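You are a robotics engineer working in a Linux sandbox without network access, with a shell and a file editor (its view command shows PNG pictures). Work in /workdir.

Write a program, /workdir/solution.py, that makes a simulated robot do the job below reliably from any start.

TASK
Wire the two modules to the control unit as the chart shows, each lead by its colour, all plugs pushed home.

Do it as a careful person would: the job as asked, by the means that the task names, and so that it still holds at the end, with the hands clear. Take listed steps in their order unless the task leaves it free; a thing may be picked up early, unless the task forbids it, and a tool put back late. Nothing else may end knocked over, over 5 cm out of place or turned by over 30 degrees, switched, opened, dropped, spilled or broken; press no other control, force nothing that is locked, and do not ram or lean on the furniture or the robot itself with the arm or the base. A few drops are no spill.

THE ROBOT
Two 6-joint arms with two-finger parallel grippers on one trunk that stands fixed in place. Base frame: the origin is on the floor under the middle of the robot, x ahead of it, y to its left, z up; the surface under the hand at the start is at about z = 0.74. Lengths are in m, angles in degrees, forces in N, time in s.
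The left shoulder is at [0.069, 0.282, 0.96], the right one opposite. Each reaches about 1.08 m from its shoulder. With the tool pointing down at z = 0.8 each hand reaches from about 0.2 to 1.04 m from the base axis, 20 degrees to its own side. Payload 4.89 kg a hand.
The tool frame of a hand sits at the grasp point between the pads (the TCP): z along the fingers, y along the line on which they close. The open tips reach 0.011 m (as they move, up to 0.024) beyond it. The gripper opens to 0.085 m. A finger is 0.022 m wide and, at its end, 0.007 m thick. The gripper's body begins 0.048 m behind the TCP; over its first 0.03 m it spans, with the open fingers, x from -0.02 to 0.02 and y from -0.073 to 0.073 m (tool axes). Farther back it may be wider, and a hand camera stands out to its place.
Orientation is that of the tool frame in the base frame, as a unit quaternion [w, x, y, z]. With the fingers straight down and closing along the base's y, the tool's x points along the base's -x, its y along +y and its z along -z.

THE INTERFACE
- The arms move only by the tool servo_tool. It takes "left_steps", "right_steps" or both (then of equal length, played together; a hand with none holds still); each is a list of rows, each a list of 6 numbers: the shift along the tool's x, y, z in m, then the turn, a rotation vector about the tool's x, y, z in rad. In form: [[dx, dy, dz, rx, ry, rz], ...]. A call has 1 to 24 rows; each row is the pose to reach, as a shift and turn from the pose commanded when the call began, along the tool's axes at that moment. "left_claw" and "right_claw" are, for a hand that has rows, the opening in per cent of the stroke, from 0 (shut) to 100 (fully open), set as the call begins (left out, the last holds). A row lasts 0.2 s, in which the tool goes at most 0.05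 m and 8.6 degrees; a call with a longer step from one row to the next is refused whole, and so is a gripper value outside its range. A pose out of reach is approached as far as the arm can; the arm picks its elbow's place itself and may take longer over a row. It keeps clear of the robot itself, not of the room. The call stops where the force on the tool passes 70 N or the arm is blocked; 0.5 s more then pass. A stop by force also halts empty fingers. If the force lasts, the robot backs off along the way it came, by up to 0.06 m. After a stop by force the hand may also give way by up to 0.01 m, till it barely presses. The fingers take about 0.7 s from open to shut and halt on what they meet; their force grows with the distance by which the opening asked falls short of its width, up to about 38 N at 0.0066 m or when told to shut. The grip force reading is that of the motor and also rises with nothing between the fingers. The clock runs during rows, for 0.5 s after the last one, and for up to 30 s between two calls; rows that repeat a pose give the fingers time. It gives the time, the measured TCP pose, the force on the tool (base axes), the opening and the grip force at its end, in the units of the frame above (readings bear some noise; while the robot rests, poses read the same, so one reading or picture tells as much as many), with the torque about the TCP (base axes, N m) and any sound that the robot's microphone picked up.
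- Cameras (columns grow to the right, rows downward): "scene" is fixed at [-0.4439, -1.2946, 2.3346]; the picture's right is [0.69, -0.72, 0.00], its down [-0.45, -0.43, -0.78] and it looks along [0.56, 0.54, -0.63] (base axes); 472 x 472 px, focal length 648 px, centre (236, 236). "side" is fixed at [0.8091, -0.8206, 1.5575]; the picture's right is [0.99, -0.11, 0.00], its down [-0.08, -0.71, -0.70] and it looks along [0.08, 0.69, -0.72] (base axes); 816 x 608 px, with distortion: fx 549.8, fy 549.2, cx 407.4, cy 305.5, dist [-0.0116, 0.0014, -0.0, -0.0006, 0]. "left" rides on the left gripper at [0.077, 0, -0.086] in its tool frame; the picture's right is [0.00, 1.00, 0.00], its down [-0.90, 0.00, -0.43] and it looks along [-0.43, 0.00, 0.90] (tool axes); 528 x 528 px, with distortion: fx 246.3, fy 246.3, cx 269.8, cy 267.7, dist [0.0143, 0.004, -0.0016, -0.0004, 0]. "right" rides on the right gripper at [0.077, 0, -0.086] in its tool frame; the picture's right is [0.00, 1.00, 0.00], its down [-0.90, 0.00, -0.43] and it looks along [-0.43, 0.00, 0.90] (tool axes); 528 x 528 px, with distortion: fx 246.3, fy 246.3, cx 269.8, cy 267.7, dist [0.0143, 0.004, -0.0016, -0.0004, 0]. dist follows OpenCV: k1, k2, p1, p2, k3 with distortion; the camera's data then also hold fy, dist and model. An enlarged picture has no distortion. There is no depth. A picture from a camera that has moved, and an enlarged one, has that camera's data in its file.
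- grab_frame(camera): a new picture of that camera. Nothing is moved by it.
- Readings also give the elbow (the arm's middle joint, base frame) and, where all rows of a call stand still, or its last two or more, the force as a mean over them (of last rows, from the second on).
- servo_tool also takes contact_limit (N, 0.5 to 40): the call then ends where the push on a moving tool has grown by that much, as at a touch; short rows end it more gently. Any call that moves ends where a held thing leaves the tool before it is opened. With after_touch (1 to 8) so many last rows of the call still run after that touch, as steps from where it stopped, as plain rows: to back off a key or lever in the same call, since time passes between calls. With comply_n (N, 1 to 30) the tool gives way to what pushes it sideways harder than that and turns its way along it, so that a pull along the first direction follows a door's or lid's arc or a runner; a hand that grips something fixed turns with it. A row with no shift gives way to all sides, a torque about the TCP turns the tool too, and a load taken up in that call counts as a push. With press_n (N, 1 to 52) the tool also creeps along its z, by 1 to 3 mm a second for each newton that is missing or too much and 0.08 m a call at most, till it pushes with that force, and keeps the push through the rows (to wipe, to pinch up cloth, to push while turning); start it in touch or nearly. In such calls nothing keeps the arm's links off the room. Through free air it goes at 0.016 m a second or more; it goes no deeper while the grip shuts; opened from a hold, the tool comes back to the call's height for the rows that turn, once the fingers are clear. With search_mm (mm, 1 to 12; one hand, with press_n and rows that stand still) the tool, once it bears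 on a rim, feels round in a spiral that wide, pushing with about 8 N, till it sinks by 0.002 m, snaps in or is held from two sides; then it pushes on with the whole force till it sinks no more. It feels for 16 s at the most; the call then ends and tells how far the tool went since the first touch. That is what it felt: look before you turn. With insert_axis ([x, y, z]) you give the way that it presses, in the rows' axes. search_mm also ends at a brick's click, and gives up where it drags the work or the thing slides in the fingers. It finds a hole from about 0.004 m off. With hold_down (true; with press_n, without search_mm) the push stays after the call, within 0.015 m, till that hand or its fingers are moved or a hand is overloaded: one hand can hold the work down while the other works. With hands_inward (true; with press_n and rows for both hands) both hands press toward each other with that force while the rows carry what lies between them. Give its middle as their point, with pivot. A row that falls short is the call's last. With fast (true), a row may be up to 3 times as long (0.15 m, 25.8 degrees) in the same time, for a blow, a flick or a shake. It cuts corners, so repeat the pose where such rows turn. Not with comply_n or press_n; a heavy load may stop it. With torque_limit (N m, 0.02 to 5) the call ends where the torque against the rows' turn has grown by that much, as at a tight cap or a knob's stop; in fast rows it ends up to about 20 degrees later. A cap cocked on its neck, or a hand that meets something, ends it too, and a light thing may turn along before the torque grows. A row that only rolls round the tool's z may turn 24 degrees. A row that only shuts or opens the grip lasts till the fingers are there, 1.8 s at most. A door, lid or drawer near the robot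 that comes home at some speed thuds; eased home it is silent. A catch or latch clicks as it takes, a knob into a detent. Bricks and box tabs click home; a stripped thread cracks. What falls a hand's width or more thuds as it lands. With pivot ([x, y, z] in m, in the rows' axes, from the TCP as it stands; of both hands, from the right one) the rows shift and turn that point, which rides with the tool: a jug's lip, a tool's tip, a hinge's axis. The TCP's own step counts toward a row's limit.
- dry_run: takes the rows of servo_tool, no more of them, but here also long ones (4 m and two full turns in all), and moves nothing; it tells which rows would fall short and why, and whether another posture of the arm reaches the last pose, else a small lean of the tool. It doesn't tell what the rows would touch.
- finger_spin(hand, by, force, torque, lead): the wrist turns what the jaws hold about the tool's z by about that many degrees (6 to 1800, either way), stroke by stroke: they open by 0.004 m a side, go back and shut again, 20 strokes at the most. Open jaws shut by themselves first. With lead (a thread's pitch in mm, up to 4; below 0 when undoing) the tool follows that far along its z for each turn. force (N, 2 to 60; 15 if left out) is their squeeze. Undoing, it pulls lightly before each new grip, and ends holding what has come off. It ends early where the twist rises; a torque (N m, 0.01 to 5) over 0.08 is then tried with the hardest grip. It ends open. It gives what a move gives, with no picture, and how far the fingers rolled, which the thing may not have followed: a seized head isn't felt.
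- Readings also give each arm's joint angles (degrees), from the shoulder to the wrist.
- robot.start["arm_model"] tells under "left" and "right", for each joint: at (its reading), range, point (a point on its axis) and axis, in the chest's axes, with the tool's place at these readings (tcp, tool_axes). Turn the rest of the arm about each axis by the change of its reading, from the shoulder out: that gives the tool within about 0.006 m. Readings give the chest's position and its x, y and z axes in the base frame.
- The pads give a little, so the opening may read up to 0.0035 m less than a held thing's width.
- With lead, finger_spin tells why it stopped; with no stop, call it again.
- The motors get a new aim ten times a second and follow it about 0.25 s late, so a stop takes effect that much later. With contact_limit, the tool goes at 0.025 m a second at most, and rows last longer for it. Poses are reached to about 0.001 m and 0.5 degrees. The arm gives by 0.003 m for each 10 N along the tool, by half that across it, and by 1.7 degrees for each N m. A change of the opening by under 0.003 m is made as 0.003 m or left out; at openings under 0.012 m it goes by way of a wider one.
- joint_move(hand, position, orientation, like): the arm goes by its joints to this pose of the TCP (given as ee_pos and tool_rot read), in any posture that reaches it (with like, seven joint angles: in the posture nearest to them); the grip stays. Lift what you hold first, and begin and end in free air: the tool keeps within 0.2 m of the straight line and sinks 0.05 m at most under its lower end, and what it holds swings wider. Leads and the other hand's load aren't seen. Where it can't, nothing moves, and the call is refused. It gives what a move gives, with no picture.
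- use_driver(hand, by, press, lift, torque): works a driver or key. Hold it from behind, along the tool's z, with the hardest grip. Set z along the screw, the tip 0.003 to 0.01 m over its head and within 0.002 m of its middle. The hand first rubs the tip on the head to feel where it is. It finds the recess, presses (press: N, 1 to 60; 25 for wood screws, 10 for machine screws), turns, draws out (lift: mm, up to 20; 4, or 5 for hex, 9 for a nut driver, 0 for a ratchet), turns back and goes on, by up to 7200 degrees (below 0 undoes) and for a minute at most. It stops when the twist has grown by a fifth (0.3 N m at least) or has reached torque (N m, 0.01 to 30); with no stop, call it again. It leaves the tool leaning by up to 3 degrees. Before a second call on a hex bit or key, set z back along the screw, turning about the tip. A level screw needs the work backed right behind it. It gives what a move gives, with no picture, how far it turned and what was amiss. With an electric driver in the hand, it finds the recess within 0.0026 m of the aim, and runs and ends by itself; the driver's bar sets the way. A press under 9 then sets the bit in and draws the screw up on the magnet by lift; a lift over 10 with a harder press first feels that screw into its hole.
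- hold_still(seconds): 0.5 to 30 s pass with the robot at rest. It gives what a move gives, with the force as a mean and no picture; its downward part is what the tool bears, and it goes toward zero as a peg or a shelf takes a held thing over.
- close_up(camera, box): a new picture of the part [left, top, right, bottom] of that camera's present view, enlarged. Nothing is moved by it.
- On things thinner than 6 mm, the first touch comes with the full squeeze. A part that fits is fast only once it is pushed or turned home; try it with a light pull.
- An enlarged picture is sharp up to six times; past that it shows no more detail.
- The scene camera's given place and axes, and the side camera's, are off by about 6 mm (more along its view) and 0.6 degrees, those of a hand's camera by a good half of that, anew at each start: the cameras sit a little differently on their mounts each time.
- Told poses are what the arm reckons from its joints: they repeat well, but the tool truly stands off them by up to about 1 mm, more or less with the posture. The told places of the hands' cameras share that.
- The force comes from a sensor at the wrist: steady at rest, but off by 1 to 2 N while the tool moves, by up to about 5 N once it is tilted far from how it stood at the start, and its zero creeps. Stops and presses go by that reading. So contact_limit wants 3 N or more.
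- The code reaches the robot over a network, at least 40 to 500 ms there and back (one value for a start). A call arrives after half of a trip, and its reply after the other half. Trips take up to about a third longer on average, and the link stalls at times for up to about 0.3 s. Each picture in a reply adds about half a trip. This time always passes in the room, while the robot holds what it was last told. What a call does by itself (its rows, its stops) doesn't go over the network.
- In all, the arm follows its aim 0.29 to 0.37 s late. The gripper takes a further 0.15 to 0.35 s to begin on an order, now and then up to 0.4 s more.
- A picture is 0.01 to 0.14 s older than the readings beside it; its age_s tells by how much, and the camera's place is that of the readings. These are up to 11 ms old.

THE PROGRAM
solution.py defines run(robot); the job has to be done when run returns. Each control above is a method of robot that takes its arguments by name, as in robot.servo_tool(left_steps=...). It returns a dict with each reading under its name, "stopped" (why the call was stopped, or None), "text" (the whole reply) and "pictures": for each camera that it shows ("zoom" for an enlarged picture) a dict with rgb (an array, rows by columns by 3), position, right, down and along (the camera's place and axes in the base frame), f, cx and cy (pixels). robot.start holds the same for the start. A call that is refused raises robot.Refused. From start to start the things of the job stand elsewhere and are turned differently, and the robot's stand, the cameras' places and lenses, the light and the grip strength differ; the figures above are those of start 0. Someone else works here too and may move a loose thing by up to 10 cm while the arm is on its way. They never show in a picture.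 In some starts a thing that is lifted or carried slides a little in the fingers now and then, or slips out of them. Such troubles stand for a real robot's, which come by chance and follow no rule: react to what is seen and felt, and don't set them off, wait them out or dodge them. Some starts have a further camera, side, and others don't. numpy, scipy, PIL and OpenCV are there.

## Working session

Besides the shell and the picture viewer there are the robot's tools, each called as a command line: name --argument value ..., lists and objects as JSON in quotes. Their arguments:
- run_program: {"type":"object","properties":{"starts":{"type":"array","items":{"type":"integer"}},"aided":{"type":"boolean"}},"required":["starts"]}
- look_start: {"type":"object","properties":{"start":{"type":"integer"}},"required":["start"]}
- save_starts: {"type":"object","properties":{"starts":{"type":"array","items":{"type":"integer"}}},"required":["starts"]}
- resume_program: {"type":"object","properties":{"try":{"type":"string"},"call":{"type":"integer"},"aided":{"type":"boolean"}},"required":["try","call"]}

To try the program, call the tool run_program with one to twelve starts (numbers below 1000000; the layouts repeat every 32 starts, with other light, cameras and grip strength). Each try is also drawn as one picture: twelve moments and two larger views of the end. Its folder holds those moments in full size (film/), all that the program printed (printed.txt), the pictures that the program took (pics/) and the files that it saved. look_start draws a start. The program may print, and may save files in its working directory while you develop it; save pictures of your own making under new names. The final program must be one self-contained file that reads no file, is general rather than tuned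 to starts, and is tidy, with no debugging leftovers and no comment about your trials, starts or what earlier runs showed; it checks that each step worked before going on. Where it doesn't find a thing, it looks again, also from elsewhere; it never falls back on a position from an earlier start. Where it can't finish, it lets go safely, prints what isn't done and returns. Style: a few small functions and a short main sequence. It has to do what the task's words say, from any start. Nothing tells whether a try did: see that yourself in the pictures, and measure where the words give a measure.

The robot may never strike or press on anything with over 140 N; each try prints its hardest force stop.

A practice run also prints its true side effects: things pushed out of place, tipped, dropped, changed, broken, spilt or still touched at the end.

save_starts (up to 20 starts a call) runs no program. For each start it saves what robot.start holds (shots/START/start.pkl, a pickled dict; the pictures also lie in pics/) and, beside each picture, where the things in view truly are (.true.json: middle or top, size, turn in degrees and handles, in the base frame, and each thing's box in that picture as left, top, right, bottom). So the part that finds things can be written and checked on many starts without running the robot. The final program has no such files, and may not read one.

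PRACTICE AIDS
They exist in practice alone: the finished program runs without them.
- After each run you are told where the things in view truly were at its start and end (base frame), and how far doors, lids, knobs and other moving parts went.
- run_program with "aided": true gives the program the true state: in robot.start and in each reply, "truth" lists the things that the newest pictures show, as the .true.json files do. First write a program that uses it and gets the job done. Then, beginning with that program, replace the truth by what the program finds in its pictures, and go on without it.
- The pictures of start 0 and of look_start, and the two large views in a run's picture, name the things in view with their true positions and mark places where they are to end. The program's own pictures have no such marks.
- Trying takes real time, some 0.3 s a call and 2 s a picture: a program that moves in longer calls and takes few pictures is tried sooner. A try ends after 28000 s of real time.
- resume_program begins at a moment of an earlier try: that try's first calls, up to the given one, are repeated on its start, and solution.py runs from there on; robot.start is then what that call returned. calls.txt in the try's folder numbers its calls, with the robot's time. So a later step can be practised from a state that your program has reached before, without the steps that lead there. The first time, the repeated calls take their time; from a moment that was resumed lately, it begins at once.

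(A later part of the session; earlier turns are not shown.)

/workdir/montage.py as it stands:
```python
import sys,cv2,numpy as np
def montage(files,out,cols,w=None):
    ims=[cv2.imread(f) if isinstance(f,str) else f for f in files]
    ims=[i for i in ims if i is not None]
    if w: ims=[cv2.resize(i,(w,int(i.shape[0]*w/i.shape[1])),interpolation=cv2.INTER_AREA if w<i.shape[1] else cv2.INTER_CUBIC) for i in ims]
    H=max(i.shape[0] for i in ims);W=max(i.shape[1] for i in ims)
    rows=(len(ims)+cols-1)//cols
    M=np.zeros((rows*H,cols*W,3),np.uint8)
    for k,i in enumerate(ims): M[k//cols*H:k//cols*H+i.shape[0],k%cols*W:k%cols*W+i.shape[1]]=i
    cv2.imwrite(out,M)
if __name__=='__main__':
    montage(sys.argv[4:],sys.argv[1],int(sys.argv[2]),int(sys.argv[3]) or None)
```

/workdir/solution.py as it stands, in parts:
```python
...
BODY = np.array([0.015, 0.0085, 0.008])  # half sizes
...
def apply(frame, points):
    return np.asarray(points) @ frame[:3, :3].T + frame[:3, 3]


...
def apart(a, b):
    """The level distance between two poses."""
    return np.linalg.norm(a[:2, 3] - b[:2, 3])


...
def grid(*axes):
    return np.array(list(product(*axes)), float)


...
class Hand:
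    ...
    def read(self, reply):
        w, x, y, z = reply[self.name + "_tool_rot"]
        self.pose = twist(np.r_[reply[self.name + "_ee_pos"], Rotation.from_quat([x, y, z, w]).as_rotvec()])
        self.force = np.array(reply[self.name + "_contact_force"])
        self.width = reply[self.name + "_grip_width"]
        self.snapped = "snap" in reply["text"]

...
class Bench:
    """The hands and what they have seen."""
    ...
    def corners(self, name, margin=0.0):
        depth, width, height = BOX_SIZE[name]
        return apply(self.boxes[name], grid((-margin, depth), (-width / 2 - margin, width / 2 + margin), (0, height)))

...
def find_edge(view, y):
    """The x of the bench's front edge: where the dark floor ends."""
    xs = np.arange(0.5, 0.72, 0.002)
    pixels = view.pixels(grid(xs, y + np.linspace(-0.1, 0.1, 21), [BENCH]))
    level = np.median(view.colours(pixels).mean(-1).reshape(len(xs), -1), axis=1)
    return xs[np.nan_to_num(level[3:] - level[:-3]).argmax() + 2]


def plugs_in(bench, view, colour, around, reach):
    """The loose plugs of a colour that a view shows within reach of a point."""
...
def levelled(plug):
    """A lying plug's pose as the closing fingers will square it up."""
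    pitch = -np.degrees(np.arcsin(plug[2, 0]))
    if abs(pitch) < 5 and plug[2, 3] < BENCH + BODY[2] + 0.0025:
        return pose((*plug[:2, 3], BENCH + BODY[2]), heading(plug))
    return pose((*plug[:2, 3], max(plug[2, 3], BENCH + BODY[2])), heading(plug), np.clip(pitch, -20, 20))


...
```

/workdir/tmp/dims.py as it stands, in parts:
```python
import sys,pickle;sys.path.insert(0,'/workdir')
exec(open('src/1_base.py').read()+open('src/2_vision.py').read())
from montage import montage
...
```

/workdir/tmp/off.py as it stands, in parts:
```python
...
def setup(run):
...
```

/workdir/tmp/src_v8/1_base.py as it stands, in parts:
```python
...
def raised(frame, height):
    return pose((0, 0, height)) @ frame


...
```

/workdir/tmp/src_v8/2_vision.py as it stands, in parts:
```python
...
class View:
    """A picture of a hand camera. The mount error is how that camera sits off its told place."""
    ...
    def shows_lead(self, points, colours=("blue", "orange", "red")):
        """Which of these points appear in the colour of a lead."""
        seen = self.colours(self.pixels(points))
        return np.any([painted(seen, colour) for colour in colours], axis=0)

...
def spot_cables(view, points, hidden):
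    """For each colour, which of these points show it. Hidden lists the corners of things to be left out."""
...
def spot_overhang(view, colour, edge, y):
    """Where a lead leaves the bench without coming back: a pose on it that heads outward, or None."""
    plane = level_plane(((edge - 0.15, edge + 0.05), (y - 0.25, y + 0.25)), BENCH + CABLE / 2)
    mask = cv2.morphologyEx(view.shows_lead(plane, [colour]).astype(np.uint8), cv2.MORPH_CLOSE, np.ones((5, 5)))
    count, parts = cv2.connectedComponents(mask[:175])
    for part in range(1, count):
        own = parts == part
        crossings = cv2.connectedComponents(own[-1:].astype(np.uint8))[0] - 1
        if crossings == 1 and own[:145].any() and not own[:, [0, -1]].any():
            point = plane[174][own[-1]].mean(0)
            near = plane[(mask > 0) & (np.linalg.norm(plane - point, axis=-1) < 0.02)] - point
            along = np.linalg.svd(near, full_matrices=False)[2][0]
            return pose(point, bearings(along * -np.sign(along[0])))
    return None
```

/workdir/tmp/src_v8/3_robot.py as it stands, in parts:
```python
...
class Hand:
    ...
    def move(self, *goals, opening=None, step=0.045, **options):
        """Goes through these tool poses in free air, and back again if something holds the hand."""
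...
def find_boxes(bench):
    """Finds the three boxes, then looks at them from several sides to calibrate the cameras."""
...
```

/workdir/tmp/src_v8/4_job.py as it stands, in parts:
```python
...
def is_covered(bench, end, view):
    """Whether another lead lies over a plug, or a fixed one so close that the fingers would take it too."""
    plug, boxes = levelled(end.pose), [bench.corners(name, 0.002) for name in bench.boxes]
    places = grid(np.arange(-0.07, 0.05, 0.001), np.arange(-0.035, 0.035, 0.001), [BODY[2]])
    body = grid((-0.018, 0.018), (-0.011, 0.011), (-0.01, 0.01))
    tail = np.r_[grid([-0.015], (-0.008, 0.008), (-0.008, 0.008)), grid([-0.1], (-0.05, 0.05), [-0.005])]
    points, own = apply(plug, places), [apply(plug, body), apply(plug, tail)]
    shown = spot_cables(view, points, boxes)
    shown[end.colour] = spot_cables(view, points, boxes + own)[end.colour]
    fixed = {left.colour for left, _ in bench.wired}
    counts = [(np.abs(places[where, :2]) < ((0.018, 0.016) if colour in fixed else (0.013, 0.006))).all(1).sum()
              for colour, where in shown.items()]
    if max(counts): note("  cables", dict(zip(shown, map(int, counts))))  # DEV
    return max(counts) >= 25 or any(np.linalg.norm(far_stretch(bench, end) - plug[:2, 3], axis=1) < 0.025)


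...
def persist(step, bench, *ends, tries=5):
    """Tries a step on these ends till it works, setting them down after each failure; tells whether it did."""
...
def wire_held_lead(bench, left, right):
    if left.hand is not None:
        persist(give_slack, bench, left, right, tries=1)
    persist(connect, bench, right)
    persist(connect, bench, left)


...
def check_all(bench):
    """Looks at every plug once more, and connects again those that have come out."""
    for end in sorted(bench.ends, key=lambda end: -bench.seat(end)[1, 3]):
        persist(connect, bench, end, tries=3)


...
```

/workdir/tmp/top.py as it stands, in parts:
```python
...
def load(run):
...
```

View /workdir/tmp/m.png

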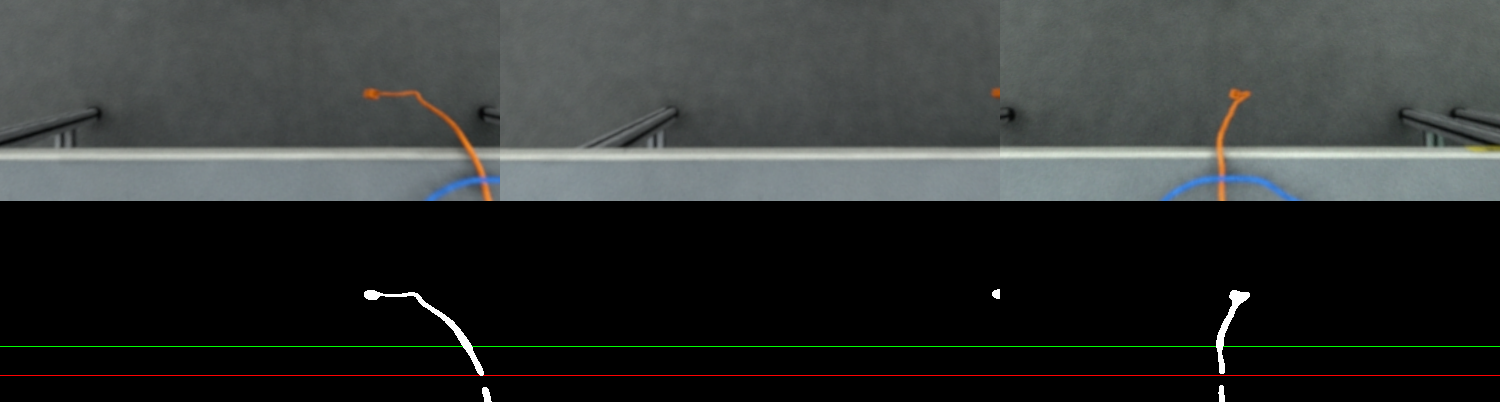

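```bash
cd /workdir; cat tmp/sheet.py; ls runs/029_start144/pics | sed -n 1,400p | grep png | tr '\n' ' ' | cut -c1-3000; ls runs/029_start144 runs/029_start144/film; sed -n 255,345p runs/029_start144/calls.txt | cut -c1-150
```

```text
# montage of a run's own pictures: run cols size lo hi
import sys;sys.path.insert(0,'/workdir')
from montage import montage
import glob,cv2
run,cols,size,lo,hi=sys.argv[1],*map(int,sys.argv[2:6])
fs=sorted([f for f in glob.glob(run+'/pics/*.png') if lo<=int(f.split('/')[-1].split('_')[0])<=hi],key=lambda p:int(p.split('/')[-1].split('_')[0]))
if len(sys.argv)>6: fs=[f for f in fs if sys.argv[6] in f.split('/')[-1]]
ims=[]
for f in fs:
    im=cv2.resize(cv2.imread(f),(size,size),interpolation=cv2.INTER_AREA); cv2.putText(im,f.split('/')[-1][:-4],(5,16),0,0.55,(0,255,255),2); ims.append(im)
montage(ims,'/workdir/tmp/m.png',cols,size)
000_left.png 000_right.png 000_scene.png 000_side.png 003_left.png 006_zoom.png 008_zoom.png 011_zoom.png 013_zoom.png 017_right.png 020_zoom.png 022_zoom.png 025_zoom.png 027_zoom.png 031_left.png 034_right.png 035_left.png 039_zoom.png 041_zoom.png 055_left.png 057_right.png 060_right.png 064_zoom.png 066_zoom.png 079_right.png 082_left.png 084_left.png 087_left.png 089_zoom.png 092_zoom.png 104_left.png 106_zoom.png 108_zoom.png 115_zoom.png 118_zoom.png 131_zoom.png 134_left.png 137_zoom.png 139_zoom.png 144_zoom.png 147_zoom.png 157_zoom.png 159_right.png 161_right.png 163_zoom.png 165_zoom.png 177_right.png 179_zoom.png 182_zoom.png 188_zoom.png 191_zoom.png 204_zoom.png 207_right.png 209_zoom.png 211_zoom.png 216_zoom.png 219_zoom.png 229_zoom.png 232_left.png 234_zoom.png 236_zoom.png 242_zoom.png 245_zoom.png 255_zoom.png 259_right.png 261_left.png 262_right.png 264_left.png 266_left.png 268_zoom.png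 270_zoom.png 274_right.png 277_zoom.png 279_zoom.png 289_zoom.png 292_zoom.png 303_zoom.png 307_zoom.png 310_zoom.png 322_zoom.png 324_right.png 327_left.png 329_left.png 332_zoom.png 334_zoom.png 338_right.png 340_zoom.png 342_zoom.png 349_zoom.png 352_zoom.png 362_zoom.png 365_zoom.png 369_zoom.png 371_zoom.png 380_zoom.png 382_right.png 384_right.png 387_right.png 389_right.png 391_right.png 395_left.png 397_left.png 399_left.png 401_left.png 403_left.png 405_right.png 407_right.png 409_left.png 412_right.png 414_right.png 417_right.png 419_right.png 421_right.png 424_left.png 426_left.png 428_left.png 430_left.png 432_left.png 434_right.png 436_right.png 438_left.png 442_right.png 444_right.png 446_right.png 448_right.png 450_right.png 453_left.png 455_left.png 457_left.png 459_left.png 461_left.png 463_right.png 465_right.png 468_left.png 471_right.png 473_right.png 475_right.png 477_right.png 479_right.png 482_left.png 484_left.png 486_left.png 488_left.png 490_left.png 492_right.png 495_right.png 497_left.png 500_right.png 502_right.png 504_right.png 506_right.png 508_right.png 511_left.png 513_left.png 515_left.png 517_left.png 519_left.png 521_right.png 524_right.png 526_left.png 528_zoom.png 530_zoom.png 532_zoom.png 534_zoom.png 537_zoom.png 539_zoom.png 542_zoom.png 544_zoom.png 547_right.png 549_right.png 551_right.png 553_right.png 556_right.png 559_left.png 561_left.png 563_left.png 565_left.png 567_left.png 569_right.png 571_right.png 573_left.png 576_right.png 578_right.png 580_right.png 582_right.png 585_right.png 588_left.png 590_left.png 592_left.png 594_left.png 596_left.png 598_right.png 600_right.png 602_left.png 605_right.png 607_right.png 609_right.png 611_right.png 613_right.png 617_left.png 
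runs/029_start144:
calls.txt
film
film.png
off.pkl
pics
printed.txt
solution.py

runs/029_start144/film:
00_0s.png
01_41s.png
02_68s.png
03_106s.png
04_157s.png
05_218s.png
06_323s.png
07_412s.png
08_584s.png
09_809s.png
10_902s.png
11_1029s.png
255 498.2 s servo_tool
256 499.4 s servo_tool
257 500.5 s servo_tool
258 501.7 s servo_tool
259 502.8 s servo_tool
260 503.9 s servo_tool
261 505.7 s servo_tool
262 507.0 s servo_tool
263 507.9 s servo_tool
264 507.9 s close_up
265 511.5 s servo_tool
266 517.6 s servo_tool
267 517.6 s close_up
268 522.3 s servo_tool
269 523.2 s servo_tool
270 523.2 s close_up
271 524.5 s servo_tool
272 525.4 s servo_tool
273 526.4 s servo_tool
274 527.5 s servo_tool
275 528.5 s servo_tool
276 529.6 s servo_tool
277 530.8 s servo_tool
278 531.9 s servo_tool
279 533.0 s servo_tool
280 534.3 s servo_tool
281 535.2 s servo_tool
282 535.3 s close_up
283 538.6 s servo_tool
284 538.7 s grab_frame
285 540.1 s servo_tool
286 542.0 s servo_tool
287 542.1 s grab_frame
288 543.3 s servo_tool
289 543.4 s grab_frame
290 548.9 s servo_tool
291 548.9 s close_up
292 550.3 s servo_tool
293 550.4 s close_up
294 552.7 s servo_tool
295 554.4 s servo_tool
296 555.3 s servo_tool
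297 555.3 s grab_frame
298 560.1 s servo_tool
299 560.2 s close_up
300 561.6 s servo_tool
301 561.7 s close_up
302 564.0 s servo_tool
303 565.8 s servo_tool
304 569.2 s servo_tool
305 572.1 s servo_tool
306 584.2 s servo_tool
307 584.3 s close_up
308 588.9 s servo_tool
309 589.8 s servo_tool
310 589.9 s close_up
311 591.3 s servo_tool
312 592.4 s servo_tool
313 593.5 s servo_tool
314 594.6 s servo_tool
315 595.7 s servo_tool
316 596.8 s servo_tool
317 598.5 s servo_tool
318 599.8 s servo_tool
319 600.8 s servo_tool
320 600.9 s close_up
321 605.1 s servo_tool
322 614.5 s servo_tool
323 614.6 s close_up
324 619.3 s servo_tool
325 620.2 s servo_tool
326 620.2 s close_up
327 621.6 s servo_tool
328 621.7 s close_up
329 623.0 s servo_tool
330 624.1 s servo_tool
331 625.2 s servo_tool
332 626.3 s servo_tool
333 627.4 s servo_tool
334 629.2 s servo_tool
335 630.5 s servo_tool
336 631.4 s servo_tool
337 631.5 s close_up
338 635.4 s servo_tool
339 635.5 s grab_frame
340 638.0 s servo_tool
341 638.0 s grab_frame
342 641.1 s servo_tool
343 643.8 s servo_tool
344 643.9 s grab_frame
345 647.1 s servo_tool
```

```bash
cd /workdir; python3 - <<'E'
import sys;sys.path.insert(0,'/workdir')
from montage import montage
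import cv2
ims=[]
for n in ['232_left','259_right','261_left','262_right','264_left','266_left','274_right','324_right','327_left','329_left','338_right','382_right']:
    im=cv2.imread(f'runs/029_start144/pics/{n}.png'); im=cv2.resize(im,(460,460)); cv2.putText(im,n,(5,16),0,0.55,(0,255,255),2); ims.append(im)
montage(ims,'tmp/m.png',4,460)
E
```

```text
(no output)
```

View /workdir/tmp/m.png

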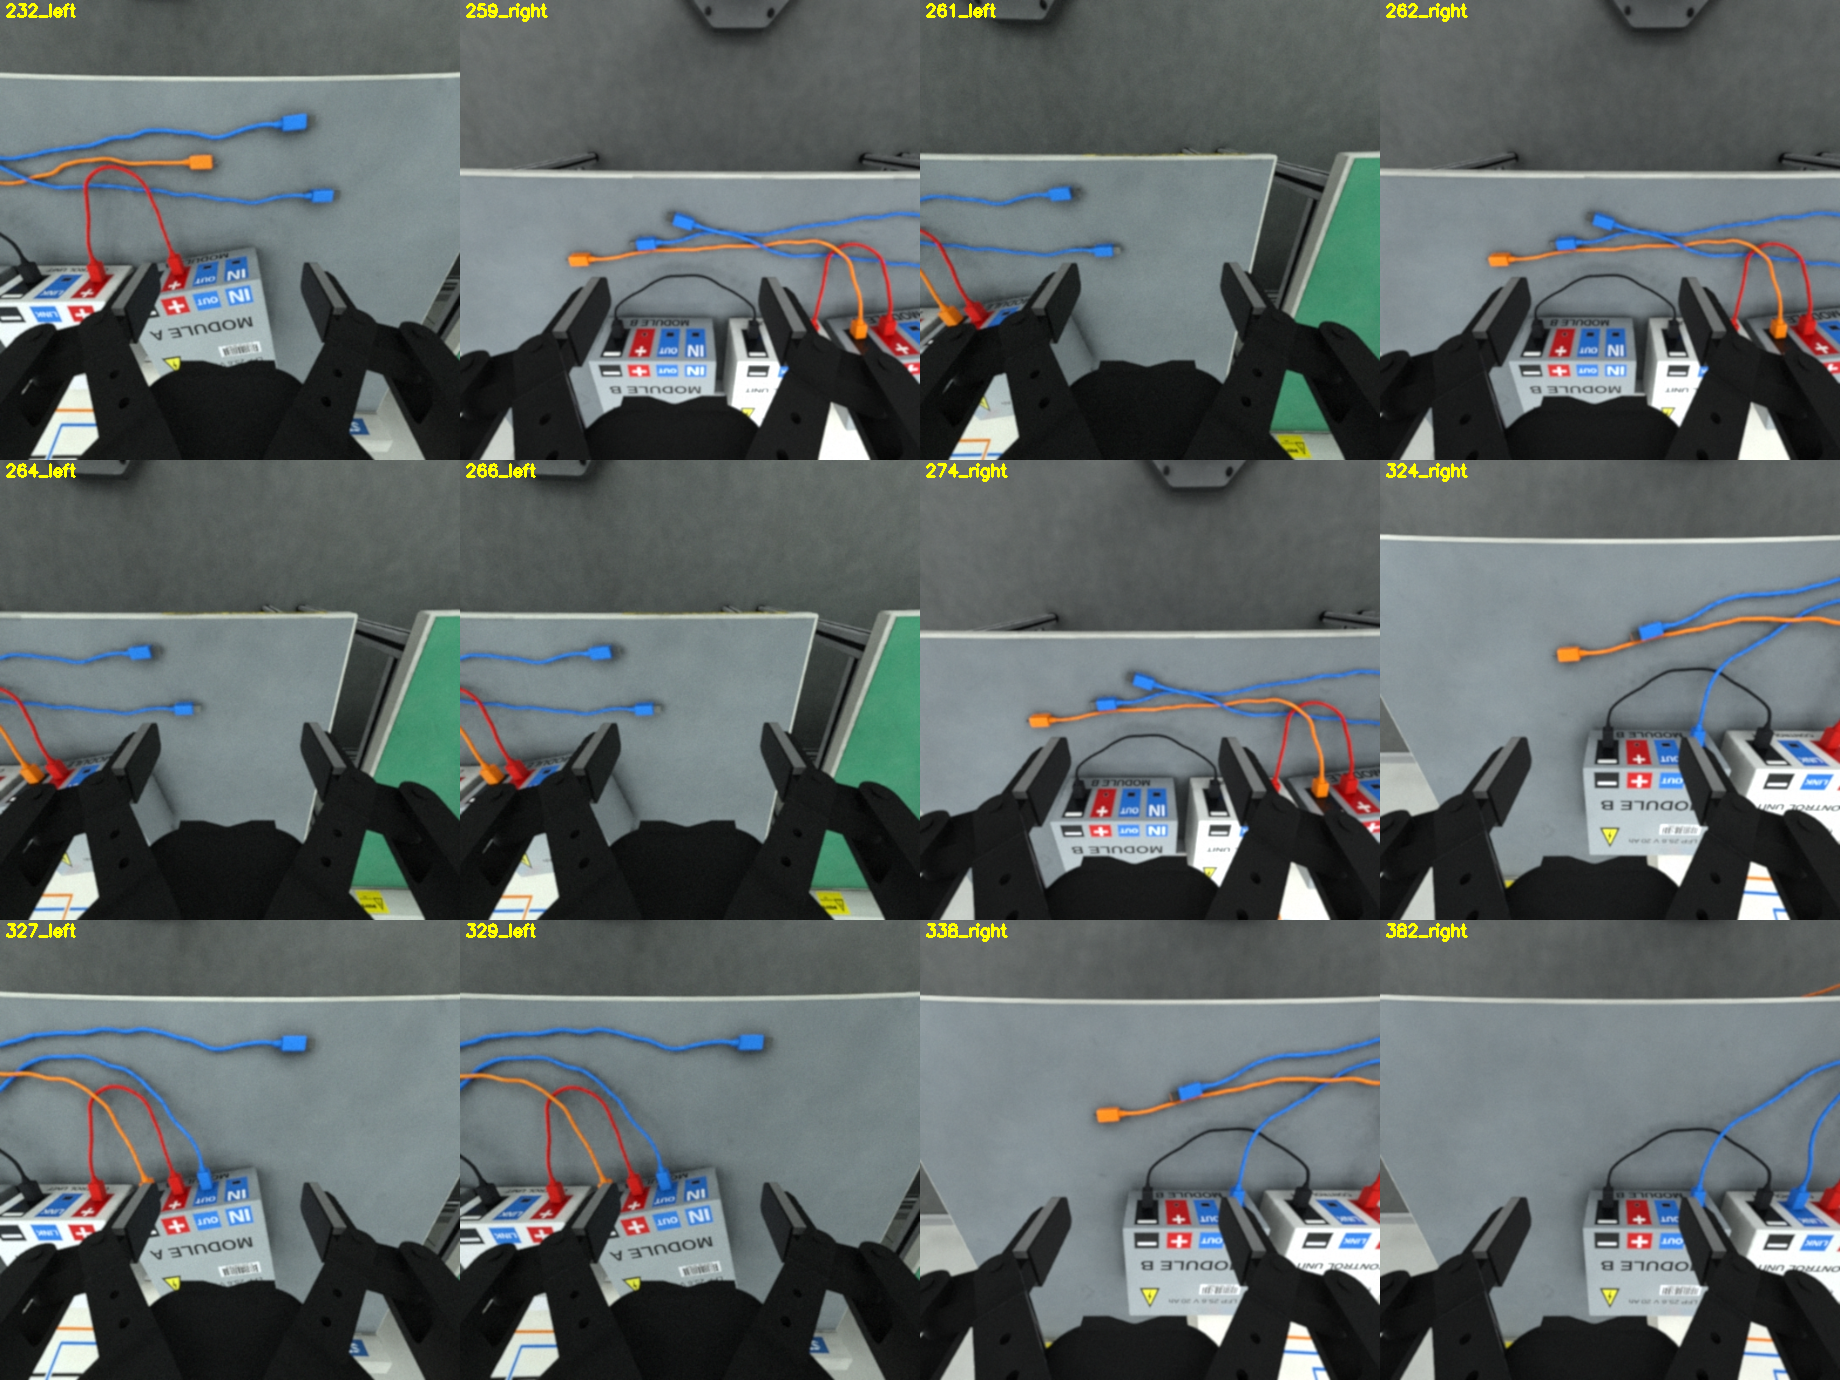

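```bash
cd /workdir; python3 - <<'E'
import sys;sys.path.insert(0,'/workdir')
from montage import montage
import cv2
ims=[]
for n in ['pics/340_zoom','pics/342_zoom','pics/349_zoom','pics/352_zoom','pics/362_zoom','pics/365_zoom','film/08_584s','film/09_809s']:
    im=cv2.imread(f'runs/029_start144/{n}.png'); im=cv2.resize(im,(460,460)); cv2.putText(im,n,(5,16),0,0.55,(0,255,255),2); ims.append(im)
montage(ims,'tmp/m.png',4,460)
E
```

```text
(no output)
```

View /workdir/tmp/m.png

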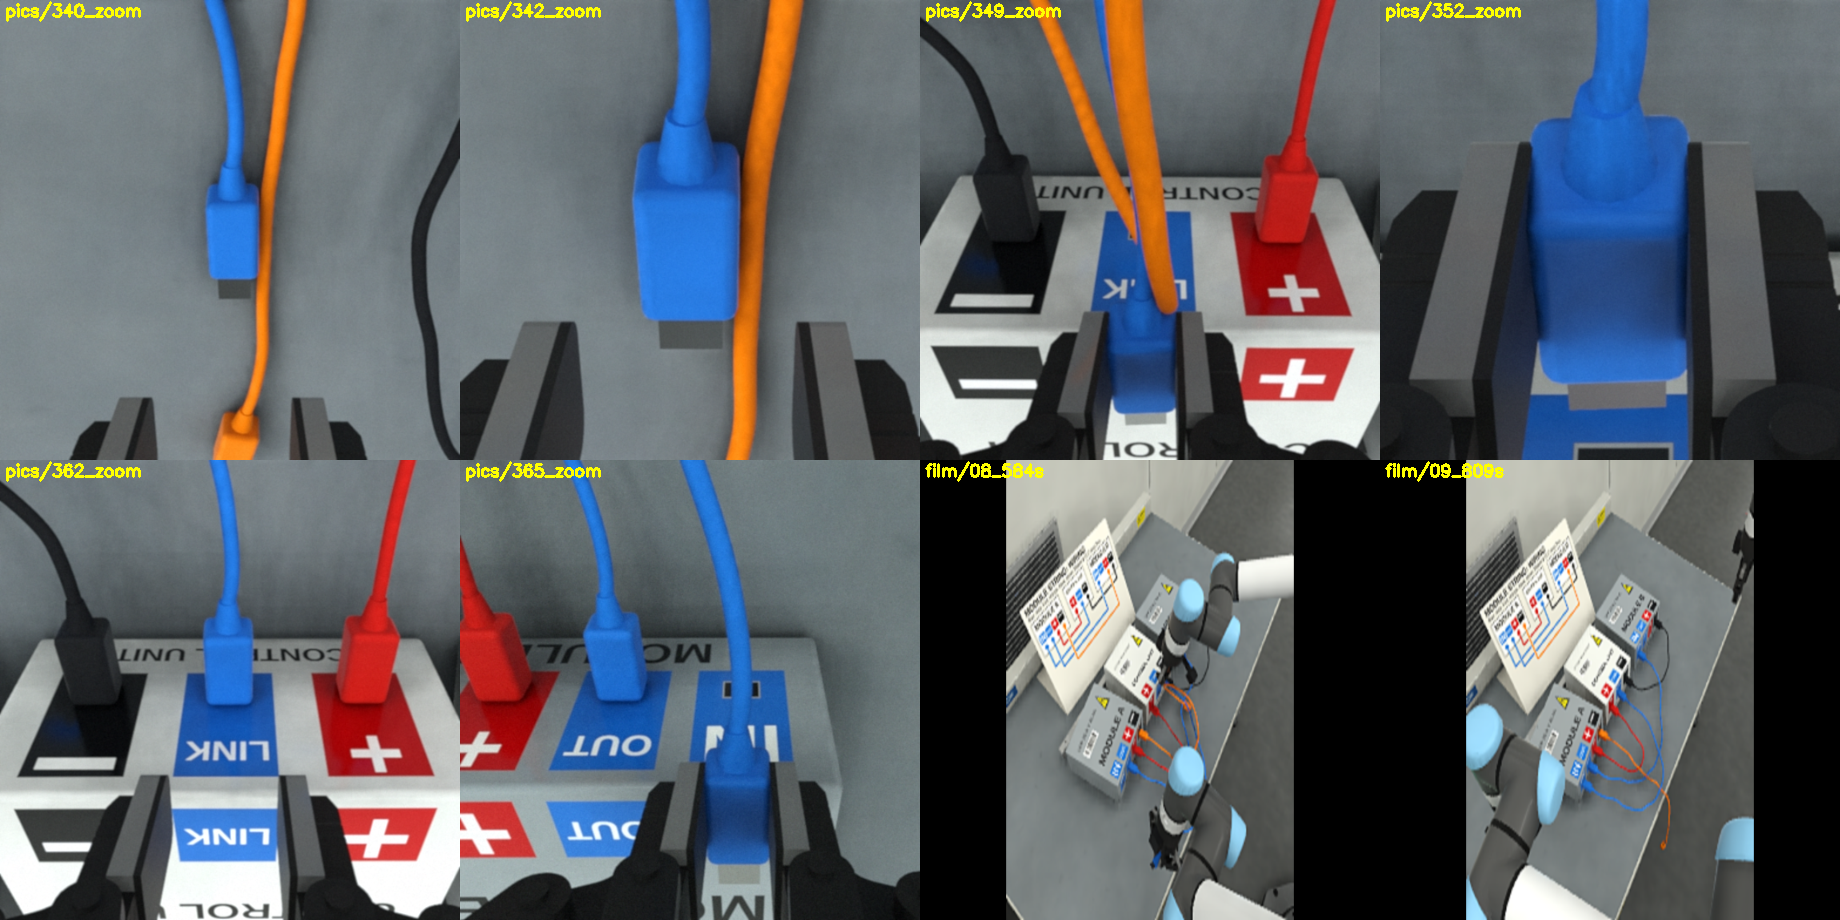

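```bash
cd /workdir; cat build.py; echo ------; cat src/hooks.txt; echo ------; cat tmp/hooks_overhang.txt; echo ------; cat src/dev.txt
```

```text
import sys,glob
s=''.join(open(f).read() for f in sorted(glob.glob('/workdir/src/[0-9]*.py')))
if 'final' in sys.argv:
    s=''.join(l for l in s.splitlines(True) if '# DEV' not in l)
else:
    s+=open('/workdir/src/dev.txt').read()
if 'hooks' in sys.argv: s+=open('/workdir/src/hooks.txt').read()
open('/workdir/solution.py','w').write(s)
compile(s,'solution.py','exec')
------


# ---- short leads only (development only)
VARIANT = "outer"


def real_run(robot):
    bench = Bench(robot)
    find_boxes(bench)
    persist(clear_front, bench)
    for lead in bench.leads[:2]:
        persist(choose_outer_plug, bench, *lead, tries=1)
        if min(bench.gap(apply(e.pose, [(-0.13, 0, 0)])) for e in lead) < 0.012:
            wire_short_lead(bench, lead)
            hand = bench.hands[SHORT_LEADS[lead[0].colour]]
            hand.go(hand.aimed_at(bench.seat(lead[0])[:3, 3] + [-0.08, -0.08, 0], 0.32, 0, 0), STROKE)
            hand.look()
            note("survey end")
    print([e.home for e in bench.ends[:4]])
------


# ---- provoked troubles (development only)
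hooked_run = run


def overhang_hook(length):
    original = wire_blue_leads

    def hooked(bench):
        original(bench)
        end = bench.leads[2][1]
        note("== HOOK overhang", length)
        fetch(bench, end)
        anchor = bench.seat(end.other)[:2, 3]
        spot = np.array([bench.edge, anchor[1] - np.sqrt(max((0.55 - length) ** 2 - (anchor[0] - bench.edge) ** 2, 0))])
        p = end.held
        carry(end, placed(p, (p[0, 3] - 0.01, p[1, 3] + 0.02, BENCH + 0.05)), pose((bench.edge - 0.06, spot[1] - 0.03, BENCH + 0.05), -130),
              pose((bench.edge - 0.08, spot[1] - 0.04, BENCH - 0.01), -150))
        let_go(end)
        end.pose = p
    globals()["wire_blue_leads"] = hooked


def run(robot):
    key = round(robot.start["left_ee_pos"][0], 3), round(robot.start["left_ee_pos"][1], 3)
    g = globals()
    def near(x, y): return abs(key[0] - x) + abs(key[1] - y) < 0.003
    if near(0.5495, 0.1103):
        overhang_hook(0.12)
    if near(0.5103, 0.2316):
        overhang_hook(0.22)
    hooked_run(robot)
------


# ---- development aids
import time, collections
DEV = {"calls": 0, "time": collections.Counter(), "sim": 0, "pic": ""}


def show(frame):
    e = Rotation.from_matrix(frame[:3, :3]).as_euler("ZYX", degrees=True)
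    return "[%.1f %.1f %.1f|%.0f %.0f %.0f]" % (*(frame[:3, 3] * 1000), *e)


def note(*items):
    import re
    print("#%d" % DEV["calls"], re.sub(r"np\.float64\(([^)]*)\)", r"\1", " ".join(str(i) for i in items)).replace("'", ""), flush=True)


def truth(frame):
    things = [t for t in DEV.get("truth") or [] if "plug" in t["name"]]
    if not things:
        return ""
    t = min(things, key=lambda t: np.linalg.norm(t["centre"] - frame[:3, 3]))
    centre = apply(inverse(frame), t["centre"]) - [0.0015 * ("blue" in t["name"]), 0, 0]
    return "<%.1f %.1f %.1f tilt %s>" % (*(centre * 1000), t.get("tilt"))


def keep(name, *things):
    import os, pickle
    os.makedirs("kept", exist_ok=True)
    plain = [dict(lens=t.lens, error=t.mount_error.copy(), gripper=t.gripper) if isinstance(t, View) else t for t in things]
    pickle.dump((plain, DEV.get("truth")), open("kept/%s_%03d.pkl" % (name, DEV["calls"]), "wb"))


class Spy:
    def __init__(self, robot):
        self.robot, self.start, self.Refused = robot, robot.start, robot.Refused

    def __getattr__(self, name):
        def call(**kw):
            DEV["calls"] += 1
            if DEV["calls"] > 700:
                raise SystemError("too many calls")
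            t = time.time()
            reply = getattr(self.robot, name)(**kw)
            DEV["time"][name] += round(time.time() - t, 1)
            if reply.get("truth"):
                DEV["truth"] = reply["truth"]["things"] if isinstance(reply["truth"], dict) else reply["truth"]
            if "heard" in reply["text"] and "snap" not in reply["text"]:
                note("   HEARD", reply["text"][reply["text"].index("heard"):][:60].replace("\n", " "))
            if name in ("grab_frame", "close_up"):
                import os
                from PIL import Image
                os.makedirs("calls", exist_ok=True)
                for picture in reply["pictures"].values():
                    Image.fromarray(picture["rgb"]).save("calls/%03d.jpg" % DEV["calls"], quality=88)
            return reply
        return call


real_run = run


def run(robot):
    import builtins, io, contextlib, traceback, warnings
    warnings.simplefilter("ignore")
    t = time.time()
    with open("log.txt", "w", buffering=1) as f, contextlib.redirect_stdout(f):
        try:
            real_run(Spy(robot))
        except Exception:
            traceback.print_exc(file=f)
        note("real time", time.strftime("%H:%M:%S", time.gmtime(t)), round(time.time() - t), {k: round(v) for k, v in DEV["time"].items()})
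    lines = open("log.txt").read().split("\n")
    print("\n".join([l[:150] for l in lines if l and not l.startswith("#")][-6:]), lines[-2])
```

```bash
cd /workdir; python3 - <<'E'
p='src/2_vision.py'; s=open(p).read()
old=s[s.index("    mask = cv2.morphologyEx(view.shows_lead(plane, [colour])"):s.index("            along = np.linalg.svd(near")]
new='''    shown, leads = view.shows_lead(plane, [colour]), view.shows_lead(plane)
    near_own, near_any = (cv2.dilate(mask.astype(np.uint8), np.ones((k, k))) for mask, k in ((shown, 25), (leads, 7)))
    count, parts = cv2.connectedComponents((near_own & near_any)[:175])  # it may run under other leads
    for part in range(1, count):
        own = parts == part
        crossings = cv2.connectedComponents(own[-1:].astype(np.uint8))[0] - 1
        if crossings == 1 and (own[:145] & shown[:145]).any() and not own[:, [0, -1]].any():
            point = plane[174][own[-1]].mean(0)
            near = plane[shown & (np.linalg.norm(plane - point, axis=-1) < 0.025)] - point
'''
s=s.replace(old,new); open(p,'w').write(s)
E
python3 build.py; python3 - <<'E'
import sys; sys.path.insert(0,'/workdir/tmp')
from off import *
run='runs/029_start144'
b,view=setup(run)
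for n,y in ((405,-0.109),(407,-0.359),(409,0.141),(434,-0.109),(438,0.141)):
    v=view(n); e=find_edge(v,y)
    for edge in (e-0.006,e-0.002,e,e+0.002,e+0.004,e+0.008):
        c=spot_overhang(v,'orange',edge,y); d=spot_overhang(v,'blue',edge,y); print(n,round(edge,3),None if c is None else show(c), d)
E
ls -d runs/*/kept | wc -l; ls runs/*/kept/far_* | wc -l; cp tmp/final_v8.py solution.py
```

```text
405 0.588 [612.0 120.0 743.0|-158 0 0] None
405 0.592 [616.0 120.5 743.0|-160 0 0] None
405 0.594 [618.0 121.5 743.0|-161 0 0] None
405 0.596 None None
405 0.598 None None
405 0.602 None None
407 0.588 None None
407 0.592 None None
407 0.594 None None
407 0.596 None None
407 0.598 None None
407 0.602 None None
409 0.59 [614.0 112.5 743.0|-177 0 0] None
409 0.594 [618.0 113.0 743.0|-178 0 0] None
409 0.596 [620.0 112.5 743.0|-179 0 0] None
409 0.598 [622.0 112.5 743.0|-179 0 0] None
409 0.6 [624.0 112.5 743.0|-179 0 0] None
409 0.604 [628.0 112.0 743.0|-179 0 0] None
434 0.588 [612.0 119.5 743.0|-157 0 0] None
434 0.592 [616.0 120.5 743.0|-160 0 0] None
434 0.594 [618.0 122.5 743.0|-161 0 0] None
434 0.596 None None
434 0.598 None None
434 0.602 None None
438 0.59 [614.0 112.0 743.0|-177 0 0] None
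438 0.594 [618.0 112.5 743.0|-178 0 0] None
438 0.596 [620.0 112.0 743.0|-179 0 0] None
438 0.598 [622.0 112.0 743.0|-179 0 0] None
438 0.6 [624.0 112.0 743.0|-179 0 0] None
438 0.604 [628.0 112.0 743.0|-179 0 0] None
122
1652
```

```bash
cd /workdir; python3 - <<'E'
p='src/2_vision.py'; s=open(p).read()
old=s[s.index("    shown, leads = view.shows_lead(plane, [colour])"):s.index("    for part in range(1, count):\n        own = parts")]
new='''    shown = view.shows_lead(plane, [colour])
    bridged = cv2.dilate(shown.astype(np.uint8), np.ones((25, 25)))  # over other leads that cross it
    count, parts = cv2.connectedComponents(bridged[:175])
'''
s=s.replace(old,new); open(p,'w').write(s)
E
python3 build.py; python3 - <<'E'
import sys; sys.path.insert(0,'/workdir/tmp')
from off import *
run='runs/029_start144'
b,view=setup(run)
for n,y in ((405,-0.109),(407,-0.359),(409,0.141),(434,-0.109),(438,0.141)):
    v=view(n); e=find_edge(v,y)
    for edge in (e-0.006,e-0.002,e,e+0.002,e+0.004,e+0.008):
        c=spot_overhang(v,'orange',edge,y); d=spot_overhang(v,'blue',edge,y); print(n,round(edge,3),None if c is None else show(c), d)
E
cat > tmp/beside.py <<'E'
import sys,glob,pickle,re; sys.path.insert(0,'/workdir')
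from solution import *
from multiprocessing import Pool
def one(f):
    (v,colour,before,boxes),_=pickle.load(open(f,'rb'))
    if colour!='blue': return None
    view=View(v['lens'],v['error'],v['gripper'])
    class R: start=pickle.load(open(sorted(glob.glob('/workdir/shots/*/start.pkl'))[0],'rb'))
    b=Bench(R); b.boxes.update(boxes); b.edge=0.55
    pl=plugs_in(b,view,colour,before[:3,3],0.1)
    if not pl: return None
    plug=levelled(min(pl,key=lambda p:apart(p[0],before))[0])
    places = grid(np.arange(-0.07, 0.05, 0.001), np.arange(-0.035, 0.035, 0.001), [BODY[2]])
    sh=spot_cables(view,apply(plug,places),[b.corners(n,0.002) for n in boxes])['orange']
    return f,[int((np.abs(places[sh,:2])<w).all(1).sum()) for w in ((0.013,0.006),(0.018,0.016))]
fs=sorted(glob.glob('runs/*/kept/far_*.pkl'))
fs=[f for f in fs if int(f.split('_')[-1][:3])>200]
with Pool(8) as p: r=[x for x in p.map(one,fs) if x]
print(len(r))
for f,c in r:
    if c[1]>=25 and c[0]<25: print(f,c)
E
nproc; time python3 tmp/beside.py; cp tmp/final_v8.py solution.py
```

```text
405 0.588 [612.0 117.5 743.0|-160 0 0] None
405 0.592 [616.0 118.5 743.0|-161 0 0] None
405 0.594 [618.0 120.5 743.0|-161 0 0] None
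405 0.596 None None
405 0.598 None None
405 0.602 None None
407 0.588 None None
407 0.592 None None
407 0.594 None None
407 0.596 None None
407 0.598 None None
407 0.602 None None
409 0.59 [614.0 112.0 743.0|-177 0 0] None
409 0.594 [618.0 112.0 743.0|-178 0 0] None
409 0.596 [620.0 112.5 743.0|-179 0 0] None
409 0.598 [622.0 112.5 743.0|-179 0 0] None
409 0.6 [624.0 112.5 743.0|-179 0 0] None
409 0.604 [628.0 112.0 743.0|-179 0 0] None
434 0.588 [612.0 117.5 743.0|-159 0 0] None
434 0.592 [616.0 118.5 743.0|-161 0 0] None
434 0.594 [618.0 120.5 743.0|-161 0 0] None
434 0.596 None None
434 0.598 None None
434 0.602 None None
438 0.59 [614.0 112.0 743.0|-177 0 0] None
438 0.594 [618.0 112.0 743.0|-178 0 0] None
438 0.596 [620.0 112.0 743.0|-179 0 0] None
438 0.598 [622.0 112.0 743.0|-179 0 0] None
438 0.6 [624.0 112.0 743.0|-179 0 0] None
438 0.604 [628.0 112.0 743.0|-179 0 0] None
2
456
runs/012_start35/kept/far_428.pkl [0, 89]
runs/012_start35/kept/far_442.pkl [0, 33]
runs/012_start39/kept/far_314.pkl [0, 155]
runs/012_start41/kept/far_248.pkl [0, 91]
runs/014_start68/kept/far_295.pkl [0, 125]
runs/014_start73/kept/far_231.pkl [0, 95]
runs/014_start74/kept/far_346.pkl [0, 151]
runs/014_start74/kept/far_380.pkl [0, 144]
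runs/014_start74/kept/far_413.pkl [0, 66]
runs/014_start74/kept/far_445.pkl [0, 77]
runs/015_start71/kept/far_334.pkl [0, 166]
runs/015_start73/kept/far_237.pkl [0, 84]
runs/015_start74/kept/far_322.pkl [0, 141]
runs/017_start18/kept/far_344.pkl [0, 51]
runs/017_start50/kept/far_329.pkl [0, 69]
runs/018_start100/kept/far_296.pkl [0, 158]
runs/018_start102/kept/far_325.pkl [0, 178]
runs/018_start103/kept/far_324.pkl [0, 156]
runs/018_start105/kept/far_255.pkl [0, 99]
runs/019_start112/kept/far_293.pkl [0, 154]
runs/019_start117/kept/far_278.pkl [0, 26]
runs/019_start121/kept/far_295.pkl [0, 50]
runs/019_start121/kept/far_366.pkl [0, 84]
runs/019_start121/kept/far_394.pkl [0, 64]
runs/026_start60/kept/far_304.pkl [0, 49]
runs/026_start60/kept/far_320.pkl [0, 43]
runs/026_start62/kept/far_289.pkl [0, 74]
runs/026_start63/kept/far_360.pkl [0, 116]
runs/026_start95/kept/far_346.pkl [0, 34]
runs/026_start95/kept/far_404.pkl [0, 158]
runs/027_start127/kept/far_345.pkl [0, 88]
runs/027_start127/kept/far_359.pkl [0, 34]
runs/027_start127/kept/far_435.pkl [0, 160]
runs/027_start39/kept/far_350.pkl [0, 152]
runs/027_start52/kept/far_339.pkl [0, 35]
runs/027_start62/kept/far_263.pkl [0, 36]
runs/027_start63/kept/far_404.pkl [0, 128]
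real	0m53.948s
user	1m41.599s
sys	0m2.651s
```

```bash
cd /workdir; for x in 012_start39:314 014_start68:295 014_start74:346 014_start74:380 015_start71:334 015_start74:322 018_start100:296 018_start102:325 018_start103:324 019_start112:293 026_start95:404 027_start127:435 027_start39:350 027_start63:404 026_start63:360; do r=${x%:*}; n=${x#*:}; echo "== $x"; awk -v n=$n '{ if ($1 ~ /^#[0-9]+$/) c=substr($1,2)+0; if (c>=n && c<=n+14) print }' runs/$r/log.txt | grep -v "examine\|push\|  box\|hold " | cut -c1-170 | head -6; done
```

```text
== 012_start39:314
#318   gripped right 0.0168 off [-0.1 0.1 -0.3|0 -0 -0] [0.4 0.3 1.2] yaw 0 tilt 15 tips 7.2
#318 == give_slack blue plug for A IN 0
#319 == connect blue plug for unit LINK 0
== 014_start68:295
#295   cables {blue: np.int64(0), red: np.int64(0), orange: np.int64(0), black: np.int64(11)}
#299   gripped right 0.0167 off [-0.1 0.3 0.6|0 -0 0] [ 0.4 -0.5 -0.3] yaw 0 tilt 15 tips 6.4
#299 == give_slack blue plug for A IN 0
#301 == connect blue plug for unit LINK 0
== 014_start74:346
#349    STOP right stopped in row 3 (right hand): the force on the tool changed [ 0.7 -0.5  0.4]
#351   gripped right 0.0 off [-2.2 0.1 -8.9|0 -0 0] [ 1.  -0.8 -0.5] yaw 0 tilt 15 tips 16.1
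the fingers didn't close squarely on the blue plug for B IN
the blue plug for B IN slipped out
#357 == take_first_blue_lead blue plug for A OUT 1
== 014_start74:380
#383    STOP right stopped in row 3 (right hand): the force on the tool changed [ 0.9 -0.5  0.6]
#385   gripped right 0.0 off [-2.2 0.9 -8.9|-0 0 -0] [ 0.6 -1.  -0.2] yaw 0 tilt 15 tips 16.1
the fingers didn't close squarely on the blue plug for B IN
the blue plug for B IN slipped out
#391 == take_first_blue_lead blue plug for A OUT 2
== 015_start71:334
#334   cables {blue: 0, red: 1, orange: 0, black: 15}
#338   gripped right 0.0168 off [-0.1 0.3 0.3|-0 0 -0] [ 0.  -1.   0.3] yaw 0 tilt 15 tips 6.8
#338 == give_slack blue plug for A IN 0
#339 == connect blue plug for unit LINK 0
== 015_start74:322
#322   cables {blue: 0, red: 0, orange: 0, black: 16}
#326   gripped right 0.0172 off [-0.5 -0.2 -0.0|-0 -0 0] [ 0.4 -0.6  0.2] yaw 0 tilt 15 tips 7.1
#326 == give_slack blue plug for A IN 0
#328 == connect blue plug for unit LINK 0
== 018_start100:296
#296   cables {blue: 0, red: 0, orange: 0, black: 7}
#300   gripped right 0.0167 off [0.0 -0.1 -0.2|0 0 -0] [-0.4  0.7  0.9] yaw 0 tilt 15 tips 7.1
#300 == give_slack blue plug for A IN 0
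#302 == connect blue plug for unit LINK 0
== 018_start102:325
#325   cables {blue: 0, red: 1, orange: 0, black: 24}
#329   gripped right 0.03 off [-0.1 -0.2 -0.4|0 -0 -0] [-0.6  0.8  1.3] yaw 90 tilt 15 tips 10.5
#329   lay blue plug for unit LINK [702.1 -280.8 748.0|-80 0 0] cost 0.036
#337 survey 1 [] {orange: [([757.4 -307.5 746.5|-71 1 2], 1.0)], blue: [([696.0 -293.3 746.6|-84 1 2], 1.0)]}
== 018_start103:324
#324   cables {blue: 0, red: 0, orange: 0, black: 6}
#328   gripped right 0.0168 off [-0.3 -0.1 -0.3|-0 0 -0] [-0.1 -0.1  0.6] yaw 0 tilt 15 tips 7.4
#328 == give_slack blue plug for A IN 0
#329 == connect blue plug for unit LINK 0
== 019_start112:293
#297   gripped right 0.0172 off [-0.3 0.9 -1.0|0 0 -0] [-2.5 -0.4  3.7] yaw 0 tilt 15 tips 2.5
#297 == give_slack blue plug for A IN 0
#298    STOP right stopped in row 2 (right hand): the force on the tool changed [0.7 0.4 0.3]
#298    CAUGHT right [0.7 0.4 0.3] 1 5
the right hand was caught on its way
#300    STOP left stopped in row 4 (left hand): the force on the tool changed  [ 2.  -5.  -0.8]
== 026_start95:404
#404   cables {blue: 0, red: 0, orange: 0, black: 4}
#408   gripped right 0.0167 off [-0.6 0.0 -0.4|0 0 0] [ 0.3 -0.4  0.5] yaw 0 tilt 15 tips 7.6
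#408 == give_slack blue plug for A IN 0
#410 == connect blue plug for unit LINK 0
== 027_start127:435
#435   cables {blue: 0, red: 0, orange: 0, black: 3}
#439   gripped right 0.0173 off [0.4 -0.2 -0.7|-0 0 -0] [0.3 0.6 3.1] yaw 0 tilt 15 tips 7.6
#439 == give_slack blue plug for A IN 0
#441 == connect blue plug for unit LINK 0
== 027_start39:350
#354   gripped right 0.0168 off [0.6 -0.5 0.2|-0 -0 0] [0.5 0.5 0.8] yaw 0 tilt 15 tips 6.5
#354 == give_slack blue plug for A IN 0
#356 == connect blue plug for unit LINK 0
== 027_start63:404
#404   cables {blue: 0, red: 0, orange: 0, black: 18}
#408   gripped right 0.0166 off [0.1 -0.3 -0.6|0 0 0] [ 0.4 -0.2 -0.5] yaw 0 tilt 15 tips 7.6
#408 == give_slack blue plug for A IN 0
#410 == connect blue plug for unit LINK 0
== 026_start63:360
#360   cables {blue: 0, red: 0, orange: 0, black: 13}
#364   gripped right 0.0166 off [0.0 0.4 0.2|-0 0 0] [ 1.1 -0.9 -0.5] yaw 0 tilt 15 tips 6.7
#364 == give_slack blue plug for A IN 0
#366 == connect blue plug for unit LINK 0
```

```bash
cd /workdir; cp src/hooks.txt tmp/hooks_short.txt; python3 - <<'E'
p='src/4_job.py'; s=open(p).read()
s=s.replace("    fixed = {left.colour for left, _ in bench.wired}\n","    fixed = {other.colour for other in bench.ends if other.home and other is not end.other}\n")
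s=s.replace("or a fixed one so close that","or a plugged one so close that")
open(p,'w').write(s)
E
cat > src/hooks.txt <<'E'


# ---- resumed late in the job (development only)
def real_run(robot):
    bench = Bench(robot)
    late = robot.start["time_s"] > 600
    find_boxes(bench)
    for end in bench.ends[:5] + bench.ends[6:10 if late else 8]:
        end.home = True
    if not late:
        persist(take_both_ends, bench, *bench.leads[4], tries=2)
        wire_held_lead(bench, *bench.leads[4])
    persist(connect, bench, bench.leads[2][1])
    check_all(bench)
    persist(park, bench)
    print([e.home for e in bench.ends])
E
python3 build.py hooks
```

```text
(no output)
```

resume_program --try "029_start144" --call 336 --aided true

```text
start 144: the program ran to its end; ended at 631 s after 0 calls; force stops 0; side effects: none; picture: runs/030_start144/film.png
truly, at the start (base frame, m): red lead middle [1.055, 0.444, 0.744]; red plug middle [0.954, 0.436, 0.748], turned 115.0 degrees; red plug middle [0.983, 0.372, 0.748], turned 115.0 degrees; blue lead middle [0.786, 0.114, 0.743]; blue plug middle [0.744, 0.397, 0.748], turned 8.0 degrees; blue plug middle [0.826, -0.17, 0.748], turned -172.0 degrees; black lead middle [1.036, -0.379, 0.744]; black plug middle [0.934, -0.373, 0.748], turned 107.0 degrees; black plug middle [0.955, -0.44, 0.748], turned 107.0 degrees; blue lead middle [0.678, 0.055, 0.743]; blue plug middle [0.65, 0.34, 0.748], turned 6.0 degrees; blue plug middle [0.705, -0.23, 0.748], turned -174.0 degrees; orange lead middle [0.739, -0.127, 0.743]; orange plug middle [0.747, 0.157, 0.748], turned -1.0 degrees; orange plug middle [0.734, -0.412, 0.748], turned 179.0 degrees
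truly, at the end (base frame, m): red lead middle [0.757, 0.104, 0.767]; red plug middle [0.855, 0.05, 0.782], turned -91.0 degrees; red plug middle [0.842, 0.174, 0.783], turned -79.0 degrees; blue lead middle [0.725, 0.03, 0.759]; blue plug middle [0.835, 0.218, 0.783], turned -79.0 degrees; blue plug middle [0.857, -0.15, 0.783], turned -91.0 degrees; black lead middle [0.783, -0.167, 0.772]; black plug middle [0.855, -0.285, 0.783], turned -91.0 degrees; black plug middle [0.855, -0.05, 0.783], turned -89.0 degrees; blue lead middle [0.702, 0.115, 0.766]; blue plug middle [0.826, 0.262, 0.783], turned -79.0 degrees; blue plug middle [0.857, 0.0, 0.783], turned -90.0 degrees; orange lead middle [0.631, 0.119, 0.679]; orange plug middle [0.851, 0.13, 0.783], turned -79.0 degrees; orange plug middle [0.563, 0.11, 0.444], turned 73.0 degrees; first string module middle [0.951, 0.218, 0.786], turned -79.0 degrees
    self.hands = {side: Hand(robot, side) for side in (LEFT, RIGHT)}
                        ~~~~^^^^^^^^^^^^^
  File "solution.py", line 482, in __init__
    self.camera = View(robot.start["pictures"][self.name], self.mount_error)
                       ~~~~~~~~~~~~~~~~~~~~~~~^^^^^^^^^^^
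KeyError: 'left' #0 real time 08:15:55 0 {}
```

```bash
cd /workdir; python3 - <<'E'
p='src/hooks.txt'; s=open(p).read()
s=s.replace("    bench = Bench(robot)\n","    robot.start = dict(robot.start, pictures={n: robot.grab_frame(camera=n)['pictures'][n] for n in ('left', 'right')})\n    bench = Bench(robot)\n    for hand in bench.hands.values():\n        hand.move(raised(hand.pose, 0.08))\n")
open(p,'w').write(s)
E
python3 build.py hooks
```

```text
(no output)
```

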